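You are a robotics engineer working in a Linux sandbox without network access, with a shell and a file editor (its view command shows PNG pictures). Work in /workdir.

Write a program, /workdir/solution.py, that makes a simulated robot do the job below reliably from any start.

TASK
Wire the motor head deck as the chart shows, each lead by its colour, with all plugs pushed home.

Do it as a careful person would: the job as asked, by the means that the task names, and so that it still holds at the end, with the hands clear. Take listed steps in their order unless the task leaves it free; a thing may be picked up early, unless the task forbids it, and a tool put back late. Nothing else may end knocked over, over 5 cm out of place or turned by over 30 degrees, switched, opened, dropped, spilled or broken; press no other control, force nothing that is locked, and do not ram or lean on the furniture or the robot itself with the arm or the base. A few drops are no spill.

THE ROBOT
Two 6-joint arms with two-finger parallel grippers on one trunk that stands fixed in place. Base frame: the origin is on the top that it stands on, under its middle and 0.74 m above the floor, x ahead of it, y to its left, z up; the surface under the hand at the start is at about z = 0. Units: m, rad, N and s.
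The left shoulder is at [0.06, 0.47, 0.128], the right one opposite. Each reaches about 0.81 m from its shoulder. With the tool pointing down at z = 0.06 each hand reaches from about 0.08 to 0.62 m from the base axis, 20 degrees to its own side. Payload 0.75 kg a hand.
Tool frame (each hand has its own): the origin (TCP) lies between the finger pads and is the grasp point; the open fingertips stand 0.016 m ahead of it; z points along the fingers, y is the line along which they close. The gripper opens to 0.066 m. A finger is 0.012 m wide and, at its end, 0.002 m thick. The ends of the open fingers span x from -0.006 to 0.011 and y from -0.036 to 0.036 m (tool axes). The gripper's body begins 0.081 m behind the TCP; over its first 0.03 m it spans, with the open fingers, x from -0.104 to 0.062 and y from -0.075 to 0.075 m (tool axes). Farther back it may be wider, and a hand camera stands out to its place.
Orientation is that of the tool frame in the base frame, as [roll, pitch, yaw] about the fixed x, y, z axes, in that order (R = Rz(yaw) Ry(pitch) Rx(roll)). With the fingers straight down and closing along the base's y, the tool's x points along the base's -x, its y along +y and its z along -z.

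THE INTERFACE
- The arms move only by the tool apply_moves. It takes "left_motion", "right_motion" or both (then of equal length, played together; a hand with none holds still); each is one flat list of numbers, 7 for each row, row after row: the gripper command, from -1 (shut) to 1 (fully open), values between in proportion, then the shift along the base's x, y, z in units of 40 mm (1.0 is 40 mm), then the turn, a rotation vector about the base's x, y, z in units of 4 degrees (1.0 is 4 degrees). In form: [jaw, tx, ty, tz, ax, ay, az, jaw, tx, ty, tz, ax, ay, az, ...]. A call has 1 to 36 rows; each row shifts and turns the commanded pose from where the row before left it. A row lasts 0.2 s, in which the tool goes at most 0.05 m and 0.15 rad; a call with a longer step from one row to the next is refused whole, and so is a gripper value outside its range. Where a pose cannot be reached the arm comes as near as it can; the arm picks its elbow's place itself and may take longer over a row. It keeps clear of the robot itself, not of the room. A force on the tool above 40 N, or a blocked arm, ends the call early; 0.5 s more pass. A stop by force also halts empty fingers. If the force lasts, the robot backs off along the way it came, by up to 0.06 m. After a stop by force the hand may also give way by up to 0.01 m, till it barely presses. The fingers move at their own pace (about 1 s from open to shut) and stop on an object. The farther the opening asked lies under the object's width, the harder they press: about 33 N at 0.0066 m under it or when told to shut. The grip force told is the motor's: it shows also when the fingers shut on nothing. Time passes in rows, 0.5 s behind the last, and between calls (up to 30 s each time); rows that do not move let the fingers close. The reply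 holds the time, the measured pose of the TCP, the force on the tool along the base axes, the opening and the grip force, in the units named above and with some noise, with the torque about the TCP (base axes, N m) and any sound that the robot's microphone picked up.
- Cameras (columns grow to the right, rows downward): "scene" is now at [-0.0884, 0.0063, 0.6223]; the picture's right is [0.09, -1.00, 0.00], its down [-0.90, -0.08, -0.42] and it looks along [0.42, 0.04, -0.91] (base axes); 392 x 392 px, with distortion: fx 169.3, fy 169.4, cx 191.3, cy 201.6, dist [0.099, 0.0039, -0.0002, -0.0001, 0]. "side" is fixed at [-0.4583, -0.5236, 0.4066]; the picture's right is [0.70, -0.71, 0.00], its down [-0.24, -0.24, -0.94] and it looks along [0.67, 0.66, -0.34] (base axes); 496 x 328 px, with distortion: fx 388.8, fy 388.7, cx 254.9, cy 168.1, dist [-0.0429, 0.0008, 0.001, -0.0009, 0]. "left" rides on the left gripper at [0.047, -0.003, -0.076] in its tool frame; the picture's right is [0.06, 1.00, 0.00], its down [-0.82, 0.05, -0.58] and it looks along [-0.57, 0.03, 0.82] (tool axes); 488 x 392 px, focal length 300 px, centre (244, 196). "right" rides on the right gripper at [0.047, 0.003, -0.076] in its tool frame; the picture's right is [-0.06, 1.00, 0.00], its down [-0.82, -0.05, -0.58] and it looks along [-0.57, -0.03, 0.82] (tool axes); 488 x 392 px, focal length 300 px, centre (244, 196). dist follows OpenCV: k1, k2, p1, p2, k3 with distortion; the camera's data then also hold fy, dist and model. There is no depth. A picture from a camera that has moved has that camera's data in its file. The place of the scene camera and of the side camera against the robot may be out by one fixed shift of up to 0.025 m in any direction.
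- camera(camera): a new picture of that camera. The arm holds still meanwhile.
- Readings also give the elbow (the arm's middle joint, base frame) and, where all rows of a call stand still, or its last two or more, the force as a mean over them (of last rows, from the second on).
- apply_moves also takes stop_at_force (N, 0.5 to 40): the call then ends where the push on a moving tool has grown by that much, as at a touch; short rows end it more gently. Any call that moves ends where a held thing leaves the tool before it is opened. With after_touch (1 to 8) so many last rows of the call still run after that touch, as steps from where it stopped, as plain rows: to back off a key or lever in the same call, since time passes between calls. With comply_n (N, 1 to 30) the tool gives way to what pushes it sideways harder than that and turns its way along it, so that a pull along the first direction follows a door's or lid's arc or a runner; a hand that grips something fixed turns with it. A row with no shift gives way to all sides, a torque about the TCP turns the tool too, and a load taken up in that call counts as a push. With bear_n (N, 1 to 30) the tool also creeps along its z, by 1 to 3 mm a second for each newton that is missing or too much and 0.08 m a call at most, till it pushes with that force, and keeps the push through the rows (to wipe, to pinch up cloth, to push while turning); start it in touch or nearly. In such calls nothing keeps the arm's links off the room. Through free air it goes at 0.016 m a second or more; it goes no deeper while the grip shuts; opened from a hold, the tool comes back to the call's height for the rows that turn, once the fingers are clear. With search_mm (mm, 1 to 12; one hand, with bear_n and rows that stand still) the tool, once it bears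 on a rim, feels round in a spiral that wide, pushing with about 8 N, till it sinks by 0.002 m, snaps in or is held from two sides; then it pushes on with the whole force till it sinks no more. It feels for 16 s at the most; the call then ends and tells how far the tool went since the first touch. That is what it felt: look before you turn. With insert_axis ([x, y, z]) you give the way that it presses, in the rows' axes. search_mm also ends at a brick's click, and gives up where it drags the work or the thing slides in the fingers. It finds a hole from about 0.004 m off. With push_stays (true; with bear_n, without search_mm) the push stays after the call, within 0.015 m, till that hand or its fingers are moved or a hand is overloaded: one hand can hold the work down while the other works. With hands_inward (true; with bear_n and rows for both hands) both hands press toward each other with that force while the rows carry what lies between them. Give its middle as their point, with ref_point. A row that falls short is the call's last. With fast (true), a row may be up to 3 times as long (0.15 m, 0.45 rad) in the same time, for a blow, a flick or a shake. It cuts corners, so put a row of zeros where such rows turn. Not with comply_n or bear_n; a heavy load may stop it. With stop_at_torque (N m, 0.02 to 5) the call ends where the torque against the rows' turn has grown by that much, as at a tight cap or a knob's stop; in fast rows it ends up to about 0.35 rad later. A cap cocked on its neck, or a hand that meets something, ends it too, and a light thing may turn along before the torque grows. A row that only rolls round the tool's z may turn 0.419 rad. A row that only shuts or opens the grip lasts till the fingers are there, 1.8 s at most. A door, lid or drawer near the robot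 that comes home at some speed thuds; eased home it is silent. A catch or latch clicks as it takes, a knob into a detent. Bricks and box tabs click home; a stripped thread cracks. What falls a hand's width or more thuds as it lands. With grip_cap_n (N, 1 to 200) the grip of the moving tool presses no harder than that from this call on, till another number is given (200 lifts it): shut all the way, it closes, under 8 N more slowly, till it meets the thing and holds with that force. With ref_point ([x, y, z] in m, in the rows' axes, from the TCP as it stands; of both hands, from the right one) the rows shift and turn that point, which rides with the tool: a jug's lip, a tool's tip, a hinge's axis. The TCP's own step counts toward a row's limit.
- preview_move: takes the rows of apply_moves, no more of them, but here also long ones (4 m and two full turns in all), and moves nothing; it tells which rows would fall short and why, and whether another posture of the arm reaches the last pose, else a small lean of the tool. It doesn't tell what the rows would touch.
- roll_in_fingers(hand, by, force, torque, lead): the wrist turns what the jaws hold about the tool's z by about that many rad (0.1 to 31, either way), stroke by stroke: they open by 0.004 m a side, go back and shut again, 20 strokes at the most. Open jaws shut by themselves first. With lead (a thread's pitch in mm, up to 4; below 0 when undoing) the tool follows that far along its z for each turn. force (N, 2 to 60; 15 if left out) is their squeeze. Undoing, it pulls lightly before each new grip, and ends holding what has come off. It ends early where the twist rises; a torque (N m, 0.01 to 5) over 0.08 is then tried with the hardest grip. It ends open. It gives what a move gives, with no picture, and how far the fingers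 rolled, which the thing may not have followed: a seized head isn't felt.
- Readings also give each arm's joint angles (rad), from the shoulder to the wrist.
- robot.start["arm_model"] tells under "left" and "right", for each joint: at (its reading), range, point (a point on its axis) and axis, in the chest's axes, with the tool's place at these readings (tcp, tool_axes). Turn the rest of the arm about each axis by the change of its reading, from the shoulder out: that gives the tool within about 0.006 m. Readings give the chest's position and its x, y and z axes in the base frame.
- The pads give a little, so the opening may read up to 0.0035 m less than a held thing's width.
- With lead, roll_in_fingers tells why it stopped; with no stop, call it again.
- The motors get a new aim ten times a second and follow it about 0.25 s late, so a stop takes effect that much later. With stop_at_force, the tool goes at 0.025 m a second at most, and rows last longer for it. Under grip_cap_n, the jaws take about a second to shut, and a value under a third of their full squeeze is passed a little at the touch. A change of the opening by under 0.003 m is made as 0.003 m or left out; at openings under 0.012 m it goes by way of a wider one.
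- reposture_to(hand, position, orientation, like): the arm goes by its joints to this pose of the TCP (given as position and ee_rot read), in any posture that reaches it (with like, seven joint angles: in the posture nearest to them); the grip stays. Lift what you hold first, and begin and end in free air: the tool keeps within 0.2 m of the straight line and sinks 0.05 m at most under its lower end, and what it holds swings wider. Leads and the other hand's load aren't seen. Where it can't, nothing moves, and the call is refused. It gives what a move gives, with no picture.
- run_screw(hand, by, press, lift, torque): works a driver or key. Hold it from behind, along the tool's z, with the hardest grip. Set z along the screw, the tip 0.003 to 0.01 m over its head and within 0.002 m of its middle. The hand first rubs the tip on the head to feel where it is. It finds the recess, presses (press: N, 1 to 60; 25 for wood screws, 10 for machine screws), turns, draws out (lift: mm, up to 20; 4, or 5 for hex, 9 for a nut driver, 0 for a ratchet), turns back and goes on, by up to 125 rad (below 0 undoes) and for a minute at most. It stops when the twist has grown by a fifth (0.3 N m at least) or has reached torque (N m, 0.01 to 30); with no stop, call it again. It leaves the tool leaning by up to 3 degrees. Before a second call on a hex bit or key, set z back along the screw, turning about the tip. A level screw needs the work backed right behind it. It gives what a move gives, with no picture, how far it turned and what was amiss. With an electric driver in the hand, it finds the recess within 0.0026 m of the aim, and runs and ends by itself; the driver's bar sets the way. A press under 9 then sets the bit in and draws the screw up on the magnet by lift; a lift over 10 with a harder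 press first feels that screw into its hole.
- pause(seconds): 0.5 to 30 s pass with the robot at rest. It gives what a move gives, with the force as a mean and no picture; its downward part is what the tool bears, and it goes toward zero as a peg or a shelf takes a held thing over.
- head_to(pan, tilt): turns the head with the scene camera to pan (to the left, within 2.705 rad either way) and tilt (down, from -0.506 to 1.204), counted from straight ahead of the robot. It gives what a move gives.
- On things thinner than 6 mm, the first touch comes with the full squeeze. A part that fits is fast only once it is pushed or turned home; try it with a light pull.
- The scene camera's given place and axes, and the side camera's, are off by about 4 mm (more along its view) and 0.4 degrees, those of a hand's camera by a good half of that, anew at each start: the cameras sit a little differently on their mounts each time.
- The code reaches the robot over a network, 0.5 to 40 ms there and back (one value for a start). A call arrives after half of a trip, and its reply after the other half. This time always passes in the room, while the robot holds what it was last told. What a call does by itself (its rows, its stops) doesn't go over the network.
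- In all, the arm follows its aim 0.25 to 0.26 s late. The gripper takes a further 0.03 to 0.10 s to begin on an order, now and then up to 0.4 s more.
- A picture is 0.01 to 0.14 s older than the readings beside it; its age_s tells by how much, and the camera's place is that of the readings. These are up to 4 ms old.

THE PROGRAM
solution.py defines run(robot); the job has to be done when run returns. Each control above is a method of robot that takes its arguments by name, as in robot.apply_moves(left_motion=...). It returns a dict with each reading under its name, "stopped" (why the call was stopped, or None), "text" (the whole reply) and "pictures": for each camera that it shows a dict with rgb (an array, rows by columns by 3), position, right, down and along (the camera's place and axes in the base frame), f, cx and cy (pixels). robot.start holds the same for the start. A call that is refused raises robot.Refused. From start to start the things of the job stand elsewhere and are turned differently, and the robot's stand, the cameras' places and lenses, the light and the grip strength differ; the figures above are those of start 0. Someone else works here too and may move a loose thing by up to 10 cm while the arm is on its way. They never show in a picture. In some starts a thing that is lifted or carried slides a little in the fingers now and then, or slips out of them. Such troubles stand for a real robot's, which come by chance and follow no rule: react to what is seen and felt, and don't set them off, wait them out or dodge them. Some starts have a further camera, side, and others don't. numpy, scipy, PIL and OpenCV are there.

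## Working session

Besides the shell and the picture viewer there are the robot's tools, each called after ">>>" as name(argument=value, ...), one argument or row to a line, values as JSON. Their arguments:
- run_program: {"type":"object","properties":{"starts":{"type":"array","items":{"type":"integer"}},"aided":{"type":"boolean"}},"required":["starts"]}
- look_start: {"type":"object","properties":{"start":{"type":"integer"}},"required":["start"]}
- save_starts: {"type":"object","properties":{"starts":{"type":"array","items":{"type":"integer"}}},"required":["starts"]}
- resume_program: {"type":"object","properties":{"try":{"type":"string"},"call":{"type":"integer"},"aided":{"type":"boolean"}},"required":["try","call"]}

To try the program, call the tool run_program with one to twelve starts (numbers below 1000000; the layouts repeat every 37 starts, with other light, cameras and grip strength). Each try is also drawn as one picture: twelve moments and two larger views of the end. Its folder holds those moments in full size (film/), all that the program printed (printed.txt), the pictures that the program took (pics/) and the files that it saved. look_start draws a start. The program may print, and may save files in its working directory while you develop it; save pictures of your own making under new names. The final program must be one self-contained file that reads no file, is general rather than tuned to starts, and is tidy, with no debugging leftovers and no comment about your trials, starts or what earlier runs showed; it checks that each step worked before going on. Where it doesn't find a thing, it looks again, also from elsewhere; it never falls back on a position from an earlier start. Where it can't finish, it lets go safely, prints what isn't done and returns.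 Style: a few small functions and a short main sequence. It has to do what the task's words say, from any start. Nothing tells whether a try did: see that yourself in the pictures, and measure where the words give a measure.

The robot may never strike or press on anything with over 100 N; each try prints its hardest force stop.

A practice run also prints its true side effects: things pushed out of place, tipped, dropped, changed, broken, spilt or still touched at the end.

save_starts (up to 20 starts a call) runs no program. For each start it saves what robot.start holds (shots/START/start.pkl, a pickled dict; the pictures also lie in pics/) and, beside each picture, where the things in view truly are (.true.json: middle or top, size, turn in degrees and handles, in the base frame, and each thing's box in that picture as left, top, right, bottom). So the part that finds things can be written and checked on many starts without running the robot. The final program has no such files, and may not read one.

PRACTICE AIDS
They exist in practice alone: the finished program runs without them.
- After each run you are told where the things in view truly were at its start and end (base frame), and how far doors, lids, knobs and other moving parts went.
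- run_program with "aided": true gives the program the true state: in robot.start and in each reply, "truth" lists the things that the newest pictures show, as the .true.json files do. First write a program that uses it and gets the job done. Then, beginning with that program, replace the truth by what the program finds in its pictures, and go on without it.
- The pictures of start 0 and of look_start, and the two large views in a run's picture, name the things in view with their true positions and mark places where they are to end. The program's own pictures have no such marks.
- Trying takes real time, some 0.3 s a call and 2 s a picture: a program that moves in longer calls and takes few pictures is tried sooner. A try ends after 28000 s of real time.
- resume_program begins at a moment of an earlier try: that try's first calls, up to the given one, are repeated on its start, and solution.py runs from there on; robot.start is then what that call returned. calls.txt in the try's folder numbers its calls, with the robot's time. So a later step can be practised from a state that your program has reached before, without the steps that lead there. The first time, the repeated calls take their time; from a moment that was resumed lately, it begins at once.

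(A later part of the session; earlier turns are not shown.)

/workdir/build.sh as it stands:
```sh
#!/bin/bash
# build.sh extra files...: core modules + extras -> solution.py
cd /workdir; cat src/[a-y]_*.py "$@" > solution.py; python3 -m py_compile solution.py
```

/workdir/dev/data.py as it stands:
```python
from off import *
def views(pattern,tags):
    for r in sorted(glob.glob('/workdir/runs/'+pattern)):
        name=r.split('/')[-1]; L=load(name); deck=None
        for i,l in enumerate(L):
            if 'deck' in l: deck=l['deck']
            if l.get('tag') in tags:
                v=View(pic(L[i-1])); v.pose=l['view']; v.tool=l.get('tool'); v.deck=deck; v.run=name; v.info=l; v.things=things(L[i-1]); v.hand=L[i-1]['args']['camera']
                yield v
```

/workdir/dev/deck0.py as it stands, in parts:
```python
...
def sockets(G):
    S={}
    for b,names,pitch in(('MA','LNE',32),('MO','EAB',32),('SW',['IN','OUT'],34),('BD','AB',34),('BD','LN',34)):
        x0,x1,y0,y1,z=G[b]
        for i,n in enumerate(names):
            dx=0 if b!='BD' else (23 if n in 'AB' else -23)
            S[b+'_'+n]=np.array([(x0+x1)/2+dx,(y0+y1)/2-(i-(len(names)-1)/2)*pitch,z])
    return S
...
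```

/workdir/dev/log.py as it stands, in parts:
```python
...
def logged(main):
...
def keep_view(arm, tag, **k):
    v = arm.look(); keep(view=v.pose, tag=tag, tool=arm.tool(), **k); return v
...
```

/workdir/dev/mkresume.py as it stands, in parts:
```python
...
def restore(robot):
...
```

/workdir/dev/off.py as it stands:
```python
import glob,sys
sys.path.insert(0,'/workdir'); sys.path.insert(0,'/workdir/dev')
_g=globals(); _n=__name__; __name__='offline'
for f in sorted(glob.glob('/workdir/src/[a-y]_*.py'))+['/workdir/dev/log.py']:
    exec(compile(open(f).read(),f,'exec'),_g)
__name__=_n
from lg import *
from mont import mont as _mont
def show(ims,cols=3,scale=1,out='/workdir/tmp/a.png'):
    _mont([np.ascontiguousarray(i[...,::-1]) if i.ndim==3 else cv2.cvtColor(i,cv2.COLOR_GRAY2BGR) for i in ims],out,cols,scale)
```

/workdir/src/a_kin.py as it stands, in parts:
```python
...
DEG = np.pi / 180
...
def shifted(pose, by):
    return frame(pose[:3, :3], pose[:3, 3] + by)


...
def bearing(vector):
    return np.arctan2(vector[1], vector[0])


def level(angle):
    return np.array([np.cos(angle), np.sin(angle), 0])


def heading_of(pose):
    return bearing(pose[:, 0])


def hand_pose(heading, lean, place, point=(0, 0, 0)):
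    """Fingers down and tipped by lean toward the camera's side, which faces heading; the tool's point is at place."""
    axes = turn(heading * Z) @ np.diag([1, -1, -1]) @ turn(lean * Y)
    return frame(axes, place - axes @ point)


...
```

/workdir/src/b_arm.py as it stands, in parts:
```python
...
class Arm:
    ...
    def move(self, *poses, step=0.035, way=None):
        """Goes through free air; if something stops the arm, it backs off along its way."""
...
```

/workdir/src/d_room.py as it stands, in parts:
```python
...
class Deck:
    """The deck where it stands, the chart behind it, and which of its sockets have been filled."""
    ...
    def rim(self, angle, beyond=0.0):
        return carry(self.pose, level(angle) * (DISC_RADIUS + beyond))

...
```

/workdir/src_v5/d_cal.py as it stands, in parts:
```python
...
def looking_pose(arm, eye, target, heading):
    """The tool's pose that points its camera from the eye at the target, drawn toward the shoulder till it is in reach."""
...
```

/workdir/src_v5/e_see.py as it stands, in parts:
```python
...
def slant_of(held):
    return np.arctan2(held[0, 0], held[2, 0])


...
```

```bash
cd /workdir/dev; python3 mkresume.py 030_start9:175 030_start7:332 030_start16:148 030_start16:512; cat > x4.py <<'E'
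def main(robot):
    arms,deck,o=restore(robot); arm,eye=arms if o['hand']=='left' else arms[::-1]; arm.colour=o['colour']
    held=np.array(o['held']); socket=o['socket']; place=deck.sockets[socket]
    pose=hand_pose(o['heading'],-slant_of(held),place,held[:3,3])
    def snap():
        for h in (60,130):
            head=eye.side*h*DEG
            eye.move(looking_pose(eye,place+0.22*level(head)+0.09*Z,place+0.04*Z,head)); keep_view(eye,'eye',socket=socket)
        keep_view(arm,'eye',socket=socket)
    snap()
    arm.move(shifted(pose,0.014*Z)); snap()
run=logged(main)
E
cd ..; ./build.sh dev/log.py dev/state.py dev/x4.py
```

```text
030_start9 ['MAINS L', 'SWITCH IN'] BOARD L
030_start7 ['BOARD L', 'SWITCH OUT', 'MAINS L'] SWITCH IN
030_start16 ['BOARD A'] MOTOR A
030_start16 ['BOARD A', 'MOTOR A', 'MAINS L', 'SWITCH IN', 'BOARD L', 'SWITCH OUT', 'MAINS N', 'BOARD N', 'MOTOR E'] MAINS E
```

>>> resume_program(
  try="030_start9",
  call=175,
  aided=true,
)

```text
start 9: the program ran to its end; ended at 259 s after 2 calls; force stops 0; side effects: wd black b is still touched; picture: runs/031_start9/film.png
truly, at the start (base frame, m): brown lead middle [0.18, 0.18, 0.002]; brown bullet plug middle [0.093, 0.221, 0.006], turned -113.0 degrees; brown bullet plug middle [0.098, 0.182, 0.006], turned -113.0 degrees; black lead middle [0.118, -0.184, 0.002]; black bullet plug middle [0.022, -0.163, 0.006], turned -93.0 degrees; black bullet plug middle [0.04, -0.198, 0.006], turned -93.0 degrees; blue lead middle [0.182, 0.264, 0.002]; blue bullet plug middle [0.093, 0.327, 0.006], turned -117.0 degrees; blue bullet plug middle [0.096, 0.287, 0.006], turned -117.0 degrees; green lead middle [0.301, 0.356, 0.002]; green bullet plug middle [0.206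, 0.384, 0.006], turned -98.0 degrees; green bullet plug middle [0.222, 0.348, 0.006], turned -98.0 degrees; red lead middle [0.359, -0.296, 0.002]; red bullet plug middle [0.254, -0.268, 0.006], turned -97.0 degrees; red bullet plug middle [0.27, -0.304, 0.006], turned -97.0 degrees; white lead middle [0.319, -0.396, 0.002]
truly, at the end (base frame, m): brown lead middle [0.19, 0.035, 0.058]; brown bullet plug middle [0.138, 0.017, 0.054], turned 119.0 degrees; brown bullet plug middle [0.198, 0.104, 0.05], turned 152.0 degrees; black lead middle [0.188, -0.106, 0.073]; black bullet plug middle [0.158, -0.223, 0.006], turned 177.0 degrees; black bullet plug middle [0.202, -0.071, 0.123], turned 31.0 degrees; blue lead middle [0.182, 0.264, 0.002]; blue bullet plug middle [0.093, 0.327, 0.006], turned -117.0 degrees; blue bullet plug middle [0.096, 0.287, 0.006], turned -117.0 degrees; green lead middle [0.301, 0.356, 0.002]; green bullet plug middle [0.206, 0.384, 0.006], turned -98.0 degrees; green bullet plug middle [0.222, 0.348, 0.006], turned -98.0 degrees; red lead middle [0.359, -0.296, 0.002]; red bullet plug middle [0.254, -0.268, 0.006], turned -97.0 degrees; red bullet plug middle [0.27, -0.304, 0.006], turned -97.0 degrees; white lead middle [0.319, -0.396, 0.002]
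Traceback (most recent call last):
  File "solution.py", line 1297, in run
    main(Logged(robot))
    ~~~~^^^^^^^^^^^^^^^
  File "solution.py", line 1340, in main
    arms,deck,o=restore(robot); arm,eye=arms if o['hand']=='left' else arms[::-1]; arm.colour=o['colour']
                ~~~~~~~^^^^^^^
  File "solution.py", line 1330, in restore
    c=min(CASES,key=lambda c:np.linalg.norm(np.r_[r['left_position'],r['right_position']]-c['at']))
  File "solution.py", line 1330, in <lambda>
    c=min(CASES,key=lambda c:np.linalg.norm(np.r_[r['left_position'],r['right_position']]-c['at']))
                                                  ~^^^^^^^^^^^^^^^^^
KeyError: 'left_position'
wall 1 cpu 1
```

>>> resume_program(
  try="030_start7",
  call=332,
  aided=true,
)

```text
start 7: the program ran to its end; ended at 470 s after 2 calls; force stops 0; side effects: wd brown b is still touched; wd brown lead is still touched; picture: runs/032_start7/film.png
truly, at the start (base frame, m): brown lead middle [0.353, 0.184, 0.002]; brown bullet plug middle [0.255, 0.194, 0.006], turned -87.0 degrees; brown bullet plug middle [0.277, 0.161, 0.006], turned -87.0 degrees; black lead middle [0.437, -0.221, 0.002]; black bullet plug middle [0.345, -0.183, 0.006], turned -103.0 degrees; black bullet plug middle [0.357, -0.221, 0.006], turned -103.0 degrees; blue lead middle [0.328, 0.312, 0.002]; blue bullet plug middle [0.219, 0.312, 0.006], turned -82.0 degrees; blue bullet plug middle [0.244, 0.281, 0.006], turned -82.0 degrees; green lead middle [0.373, 0.442, 0.002]; green bullet plug middle [0.275, 0.429, 0.006], turned -74.0 degrees; green bullet plug middle [0.303, 0.402, 0.006], turned -74.0 degrees; red lead middle [0.217, -0.162, 0.002]; red bullet plug middle [0.108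, -0.155, 0.006], turned -85.0 degrees; red bullet plug middle [0.131, -0.188, 0.006], turned -85.0 degrees; white lead middle [0.284, -0.245, 0.002]
truly, at the end (base frame, m): brown lead middle [0.256, 0.046, 0.129]; brown bullet plug middle [0.298, 0.104, 0.05], turned -96.0 degrees; brown bullet plug middle [0.238, 0.022, 0.132], turned -58.0 degrees; black lead middle [0.294, -0.021, 0.089]; black bullet plug middle [0.308, -0.055, 0.05], turned -49.0 degrees; black bullet plug middle [0.238, -0.017, 0.054], turned -120.0 degrees; blue lead middle [0.328, 0.312, 0.002]; blue bullet plug middle [0.219, 0.312, 0.006], turned -82.0 degrees; blue bullet plug middle [0.244, 0.281, 0.006], turned -82.0 degrees; green lead middle [0.373, 0.442, 0.002]; green bullet plug middle [0.275, 0.429, 0.006], turned -74.0 degrees; green bullet plug middle [0.303, 0.402, 0.006], turned -74.0 degrees; red lead middle [0.217, -0.162, 0.002]; red bullet plug middle [0.108, -0.155, 0.006], turned -85.0 degrees; red bullet plug middle [0.131, -0.188, 0.006], turned -85.0 degrees; white lead middle [0.284, -0.239, 0.002]
Traceback (most recent call last):
  File "solution.py", line 1297, in run
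    main(Logged(robot))
    ~~~~^^^^^^^^^^^^^^^
  File "solution.py", line 1340, in main
    arms,deck,o=restore(robot); arm,eye=arms if o['hand']=='left' else arms[::-1]; arm.colour=o['colour']
                ~~~~~~~^^^^^^^
  File "solution.py", line 1330, in restore
    c=min(CASES,key=lambda c:np.linalg.norm(np.r_[r['left_position'],r['right_position']]-c['at']))
  File "solution.py", line 1330, in <lambda>
    c=min(CASES,key=lambda c:np.linalg.norm(np.r_[r['left_position'],r['right_position']]-c['at']))
                                                  ~^^^^^^^^^^^^^^^^^
KeyError: 'left_position'
wall 1 cpu 1
```

>>> resume_program(
  try="030_start16",
  call=148,
  aided=true,
)

```text
start 16: the program ran to its end; ended at 218 s after 2 calls; force stops 0; side effects: wd red b is still touched; picture: runs/033_start16/film.png
truly, at the start (base frame, m): brown lead middle [0.402, 0.33, 0.002]; brown bullet plug middle [0.305, 0.348, 0.006], turned -91.0 degrees; brown bullet plug middle [0.324, 0.313, 0.006], turned -91.0 degrees; black lead middle [0.334, -0.132, 0.002]; black bullet plug middle [0.236, -0.117, 0.006], turned -89.0 degrees; black bullet plug middle [0.257, -0.151, 0.006], turned -89.0 degrees; blue lead middle [0.305, 0.44, 0.002]; blue bullet plug middle [0.204, 0.403, 0.006], turned -62.0 degrees; blue bullet plug middle [0.236, 0.381, 0.006], turned -62.0 degrees; green lead middle [0.408, 0.51, 0.002]; green bullet plug middle [0.31, 0.5, 0.006], turned -75.0 degrees; green bullet plug middle [0.338, 0.471, 0.006], turned -73.0 degrees; red lead middle [0.224, -0.07, 0.002]; red bullet plug middle [0.116, -0.052, 0.006], turned -91.0 degrees; red bullet plug middle [0.135, -0.086, 0.006], turned -91.0 degrees; white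 lead middle [0.284, -0.331, 0.002]
truly, at the end (base frame, m): brown lead middle [0.402, 0.33, 0.002]; brown bullet plug middle [0.305, 0.348, 0.006], turned -91.0 degrees; brown bullet plug middle [0.324, 0.313, 0.006], turned -91.0 degrees; black lead middle [0.334, -0.134, 0.002]; black bullet plug middle [0.237, -0.118, 0.006], turned -94.0 degrees; black bullet plug middle [0.257, -0.151, 0.006], turned -89.0 degrees; blue lead middle [0.305, 0.44, 0.002]; blue bullet plug middle [0.204, 0.403, 0.006], turned -62.0 degrees; blue bullet plug middle [0.236, 0.381, 0.006], turned -62.0 degrees; green lead middle [0.408, 0.51, 0.002]; green bullet plug middle [0.31, 0.5, 0.006], turned -75.0 degrees; green bullet plug middle [0.338, 0.471, 0.006], turned -73.0 degrees; red lead middle [0.362, 0.107, 0.103]; red bullet plug middle [0.354, 0.045, 0.05], turned 10.0 degrees; red bullet plug middle [0.37, 0.16, 0.134], turned 123.0 degrees; white lead middle [0.284, -0.331, 0.002]
Traceback (most recent call last):
  File "solution.py", line 1297, in run
    main(Logged(robot))
    ~~~~^^^^^^^^^^^^^^^
  File "solution.py", line 1340, in main
    arms,deck,o=restore(robot); arm,eye=arms if o['hand']=='left' else arms[::-1]; arm.colour=o['colour']
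                ~~~~~~~^^^^^^^
  File "solution.py", line 1330, in restore
    c=min(CASES,key=lambda c:np.linalg.norm(np.r_[r['left_position'],r['right_position']]-c['at']))
  File "solution.py", line 1330, in <lambda>
    c=min(CASES,key=lambda c:np.linalg.norm(np.r_[r['left_position'],r['right_position']]-c['at']))
                                                  ~^^^^^^^^^^^^^^^^^
KeyError: 'left_position'
wall 1 cpu 1
```

```bash
cd /workdir/dev; sed -i "s/np.r_\[r\['left_position'\],r\['right_position'\]\]/np.r_[robot.start['left_position'],robot.start['right_position']]/" mkresume.py state.py; cd ..; ./build.sh dev/log.py dev/state.py dev/x4.py
```

```text
(no output)
```

>>> resume_program(
  try="030_start9",
  call=175,
  aided=true,
)

```text
start 9: the program ran to its end; ended at 280 s after 13 calls; force stops 0; side effects: wd black b is still touched; picture: runs/034_start9/film.png
truly, at the start (base frame, m): brown lead middle [0.18, 0.18, 0.002]; brown bullet plug middle [0.093, 0.221, 0.006], turned -113.0 degrees; brown bullet plug middle [0.098, 0.182, 0.006], turned -113.0 degrees; black lead middle [0.118, -0.184, 0.002]; black bullet plug middle [0.022, -0.163, 0.006], turned -93.0 degrees; black bullet plug middle [0.04, -0.198, 0.006], turned -93.0 degrees; blue lead middle [0.182, 0.264, 0.002]; blue bullet plug middle [0.093, 0.327, 0.006], turned -117.0 degrees; blue bullet plug middle [0.096, 0.287, 0.006], turned -117.0 degrees; green lead middle [0.301, 0.356, 0.002]; green bullet plug middle [0.206, 0.384, 0.006], turned -98.0 degrees; green bullet plug middle [0.222, 0.348, 0.006], turned -98.0 degrees; red lead middle [0.359, -0.296, 0.002]; red bullet plug middle [0.254, -0.268, 0.006], turned -97.0 degrees; red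 bullet plug middle [0.27, -0.304, 0.006], turned -97.0 degrees; white lead middle [0.319, -0.396, 0.002]
truly, at the end (base frame, m): brown lead middle [0.19, 0.035, 0.058]; brown bullet plug middle [0.138, 0.017, 0.054], turned 119.0 degrees; brown bullet plug middle [0.198, 0.104, 0.05], turned 152.0 degrees; black lead middle [0.195, -0.107, 0.048]; black bullet plug middle [0.151, -0.233, 0.006], turned 173.0 degrees; black bullet plug middle [0.206, -0.058, 0.072], turned 31.0 degrees; blue lead middle [0.182, 0.264, 0.002]; blue bullet plug middle [0.093, 0.327, 0.006], turned -117.0 degrees; blue bullet plug middle [0.096, 0.287, 0.006], turned -117.0 degrees; green lead middle [0.301, 0.356, 0.002]; green bullet plug middle [0.206, 0.384, 0.006], turned -98.0 degrees; green bullet plug middle [0.222, 0.348, 0.006], turned -98.0 degrees; red lead middle [0.359, -0.296, 0.002]; red bullet plug middle [0.254, -0.268, 0.006], turned -97.0 degrees; red bullet plug middle [0.27, -0.304, 0.006], turned -97.0 degrees; white lead middle [0.319, -0.396, 0.002]
wall 41 cpu 1
```

>>> resume_program(
  try="030_start7",
  call=332,
  aided=true,
)

```text
start 7: the program ran to its end; ended at 491 s after 12 calls; force stops 0; side effects: wd brown b is still touched; wd brown lead is still touched; picture: runs/035_start7/film.png
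truly, at the start (base frame, m): brown lead middle [0.353, 0.184, 0.002]; brown bullet plug middle [0.255, 0.194, 0.006], turned -87.0 degrees; brown bullet plug middle [0.277, 0.161, 0.006], turned -87.0 degrees; black lead middle [0.437, -0.221, 0.002]; black bullet plug middle [0.345, -0.183, 0.006], turned -103.0 degrees; black bullet plug middle [0.357, -0.221, 0.006], turned -103.0 degrees; blue lead middle [0.328, 0.312, 0.002]; blue bullet plug middle [0.219, 0.312, 0.006], turned -82.0 degrees; blue bullet plug middle [0.244, 0.281, 0.006], turned -82.0 degrees; green lead middle [0.373, 0.442, 0.002]; green bullet plug middle [0.275, 0.429, 0.006], turned -74.0 degrees; green bullet plug middle [0.303, 0.402, 0.006], turned -74.0 degrees; red lead middle [0.217, -0.162, 0.002]; red bullet plug middle [0.108, -0.155, 0.006], turned -85.0 degrees; red bullet plug middle [0.131, -0.188, 0.006], turned -85.0 degrees; white lead middle [0.284, -0.245, 0.002]
truly, at the end (base frame, m): brown lead middle [0.251, 0.048, 0.086]; brown bullet plug middle [0.298, 0.104, 0.05], turned -96.0 degrees; brown bullet plug middle [0.227, 0.026, 0.068], turned -57.0 degrees; black lead middle [0.294, -0.021, 0.089]; black bullet plug middle [0.308, -0.055, 0.05], turned -49.0 degrees; black bullet plug middle [0.238, -0.017, 0.054], turned -120.0 degrees; blue lead middle [0.328, 0.312, 0.002]; blue bullet plug middle [0.219, 0.312, 0.006], turned -82.0 degrees; blue bullet plug middle [0.244, 0.281, 0.006], turned -82.0 degrees; green lead middle [0.373, 0.442, 0.002]; green bullet plug middle [0.275, 0.429, 0.006], turned -74.0 degrees; green bullet plug middle [0.303, 0.402, 0.006], turned -74.0 degrees; red lead middle [0.217, -0.162, 0.002]; red bullet plug middle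 [0.108, -0.155, 0.006], turned -85.0 degrees; red bullet plug middle [0.131, -0.188, 0.006], turned -85.0 degrees; white lead middle [0.284, -0.239, 0.002]
Traceback (most recent call last):
  File "solution.py", line 1297, in run
    main(Logged(robot))
    ~~~~^^^^^^^^^^^^^^^
  File "solution.py", line 1349, in main
    arm.move(shifted(pose,0.014*Z)); snap()
                                     ~~~~^^
  File "solution.py", line 1346, in snap
    eye.move(looking_pose(eye,place+0.22*level(head)+0.09*Z,place+0.04*Z,head)); keep_view(eye,'eye',socket=socket)
    ~~~~~~~~^^^^^^^^^^^^^^^^^^^^^^^^^^^^^^^^^^^^^^^^^^^^^^^^^^^^^^^^^^^^^^^^^^^
  File "solution.py", line 234, in move
    raise Trouble(f"the {self.name} arm was stopped on its way")
<run_path>.Trouble: the right arm was stopped on its way
wall 57 cpu 1
```

>>> resume_program(
  try="030_start16",
  call=148,
  aided=true,
)

```text
start 16: the program ran to its end; ended at 233 s after 13 calls; force stops 0; side effects: wd red b is still touched; picture: runs/036_start16/film.png
truly, at the start (base frame, m): brown lead middle [0.402, 0.33, 0.002]; brown bullet plug middle [0.305, 0.348, 0.006], turned -91.0 degrees; brown bullet plug middle [0.324, 0.313, 0.006], turned -91.0 degrees; black lead middle [0.334, -0.132, 0.002]; black bullet plug middle [0.236, -0.117, 0.006], turned -89.0 degrees; black bullet plug middle [0.257, -0.151, 0.006], turned -89.0 degrees; blue lead middle [0.305, 0.44, 0.002]; blue bullet plug middle [0.204, 0.403, 0.006], turned -62.0 degrees; blue bullet plug middle [0.236, 0.381, 0.006], turned -62.0 degrees; green lead middle [0.408, 0.51, 0.002]; green bullet plug middle [0.31, 0.5, 0.006], turned -75.0 degrees; green bullet plug middle [0.338, 0.471, 0.006], turned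 -73.0 degrees; red lead middle [0.224, -0.07, 0.002]; red bullet plug middle [0.116, -0.052, 0.006], turned -91.0 degrees; red bullet plug middle [0.135, -0.086, 0.006], turned -91.0 degrees; white lead middle [0.284, -0.331, 0.002]
truly, at the end (base frame, m): brown lead middle [0.402, 0.33, 0.002]; brown bullet plug middle [0.305, 0.348, 0.006], turned -91.0 degrees; brown bullet plug middle [0.324, 0.313, 0.006], turned -91.0 degrees; black bullet plug middle [0.237, -0.118, 0.006], turned -94.0 degrees; black bullet plug middle [0.257, -0.151, 0.006], turned -89.0 degrees; blue lead middle [0.305, 0.44, 0.002]; blue bullet plug middle [0.204, 0.403, 0.006], turned -62.0 degrees; blue bullet plug middle [0.236, 0.381, 0.006], turned -62.0 degrees; green lead middle [0.408, 0.51, 0.002]; green bullet plug middle [0.31, 0.5, 0.006], turned -75.0 degrees; green bullet plug middle [0.338, 0.471, 0.006], turned -73.0 degrees; red lead middle [0.363, 0.106, 0.081]; red bullet plug middle [0.354, 0.045, 0.05], turned 10.0 degrees; red bullet plug middle [0.373, 0.159, 0.084], turned 122.0 degrees; white lead middle [0.284, -0.331, 0.002]; white bullet plug middle [0.195, -0.267, 0.006], turned -117.0 degrees
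wall 21 cpu 1
```

```bash
cd /workdir/dev; cat > t75.py <<'E'
from data import *
ims=[]
for pat in sys.argv[1:]:
    for v in views(pat,['eye']):
        im=(255*(v.rgb/255.)**0.7).astype('u1')[20:340,84:404].copy(); cv2.putText(im,v.run+' '+v.hand,(2,312),0,0.5,(255,0,255),1); ims.append(im)
show(ims,6,1)
E
python3 t75.py '034*' '035*' '036*'
```

```text
(no output)
```

View /workdir/tmp/a.png

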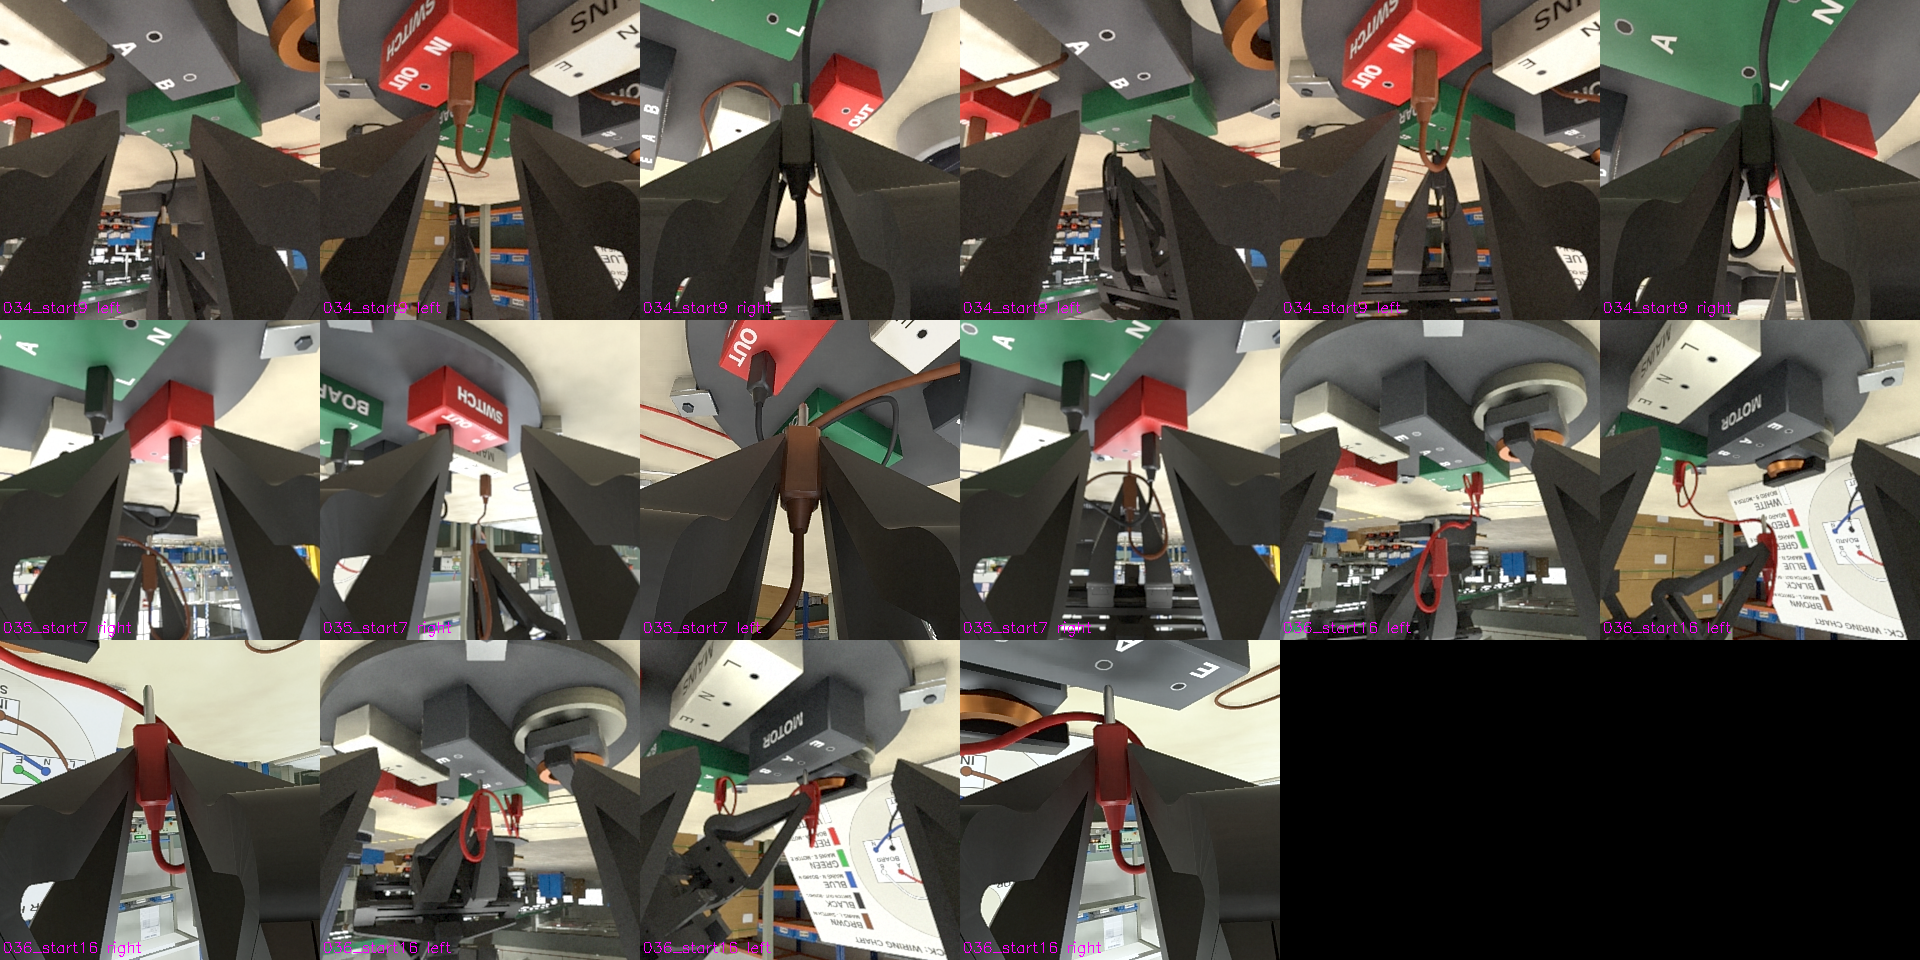

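```bash
cd /workdir/dev; cat > t76.py <<'E'
# montage of 'over' pictures with the anchor's angle; args: pattern, 1|2 (first or second plugs)
from data import *
items=[]
for r in sorted(glob.glob('/workdir/runs/'+sys.argv[1])):
    name=r.split('/')[-1]; filled={}
    for v in views(name,['over','home']):
        s,col=v.info['socket'],v.info['colour']; deck=Deck(v.deck); place=deck.sockets[s]
        if v.info['tag']=='home': filled[s]=col; continue
        other=[k for k,c in filled.items() if c==col and k!=s]
        if bool(other)!=(sys.argv[2]=='2'): continue
        anchor=deck.sockets[other[0]] if other else deck.rim(100*DEG*(1 if v.hand=='left' else -1),0.1)
        rel=np.degrees(bearing(anchor-place)-heading_of(v.tool)+np.pi)%360-180
        im=(255*(v.rgb/255.)**0.7).astype('u1')[20:310,164:324].copy()
        cv2.putText(im,'%s %s %.0f'%(name[9:],s[:2]+s.split()[1],rel),(2,284),0,0.55,(255,0,255),2); items.append((s,rel,im))
show([im for _,_,im in sorted(items,key=lambda t:t[:2])],12,1)
E
python3 t76.py '030*' 2; cp ../tmp/a.png ../tmp/b.png; python3 t76.py '030*' 1
```

```text
(no output)
```

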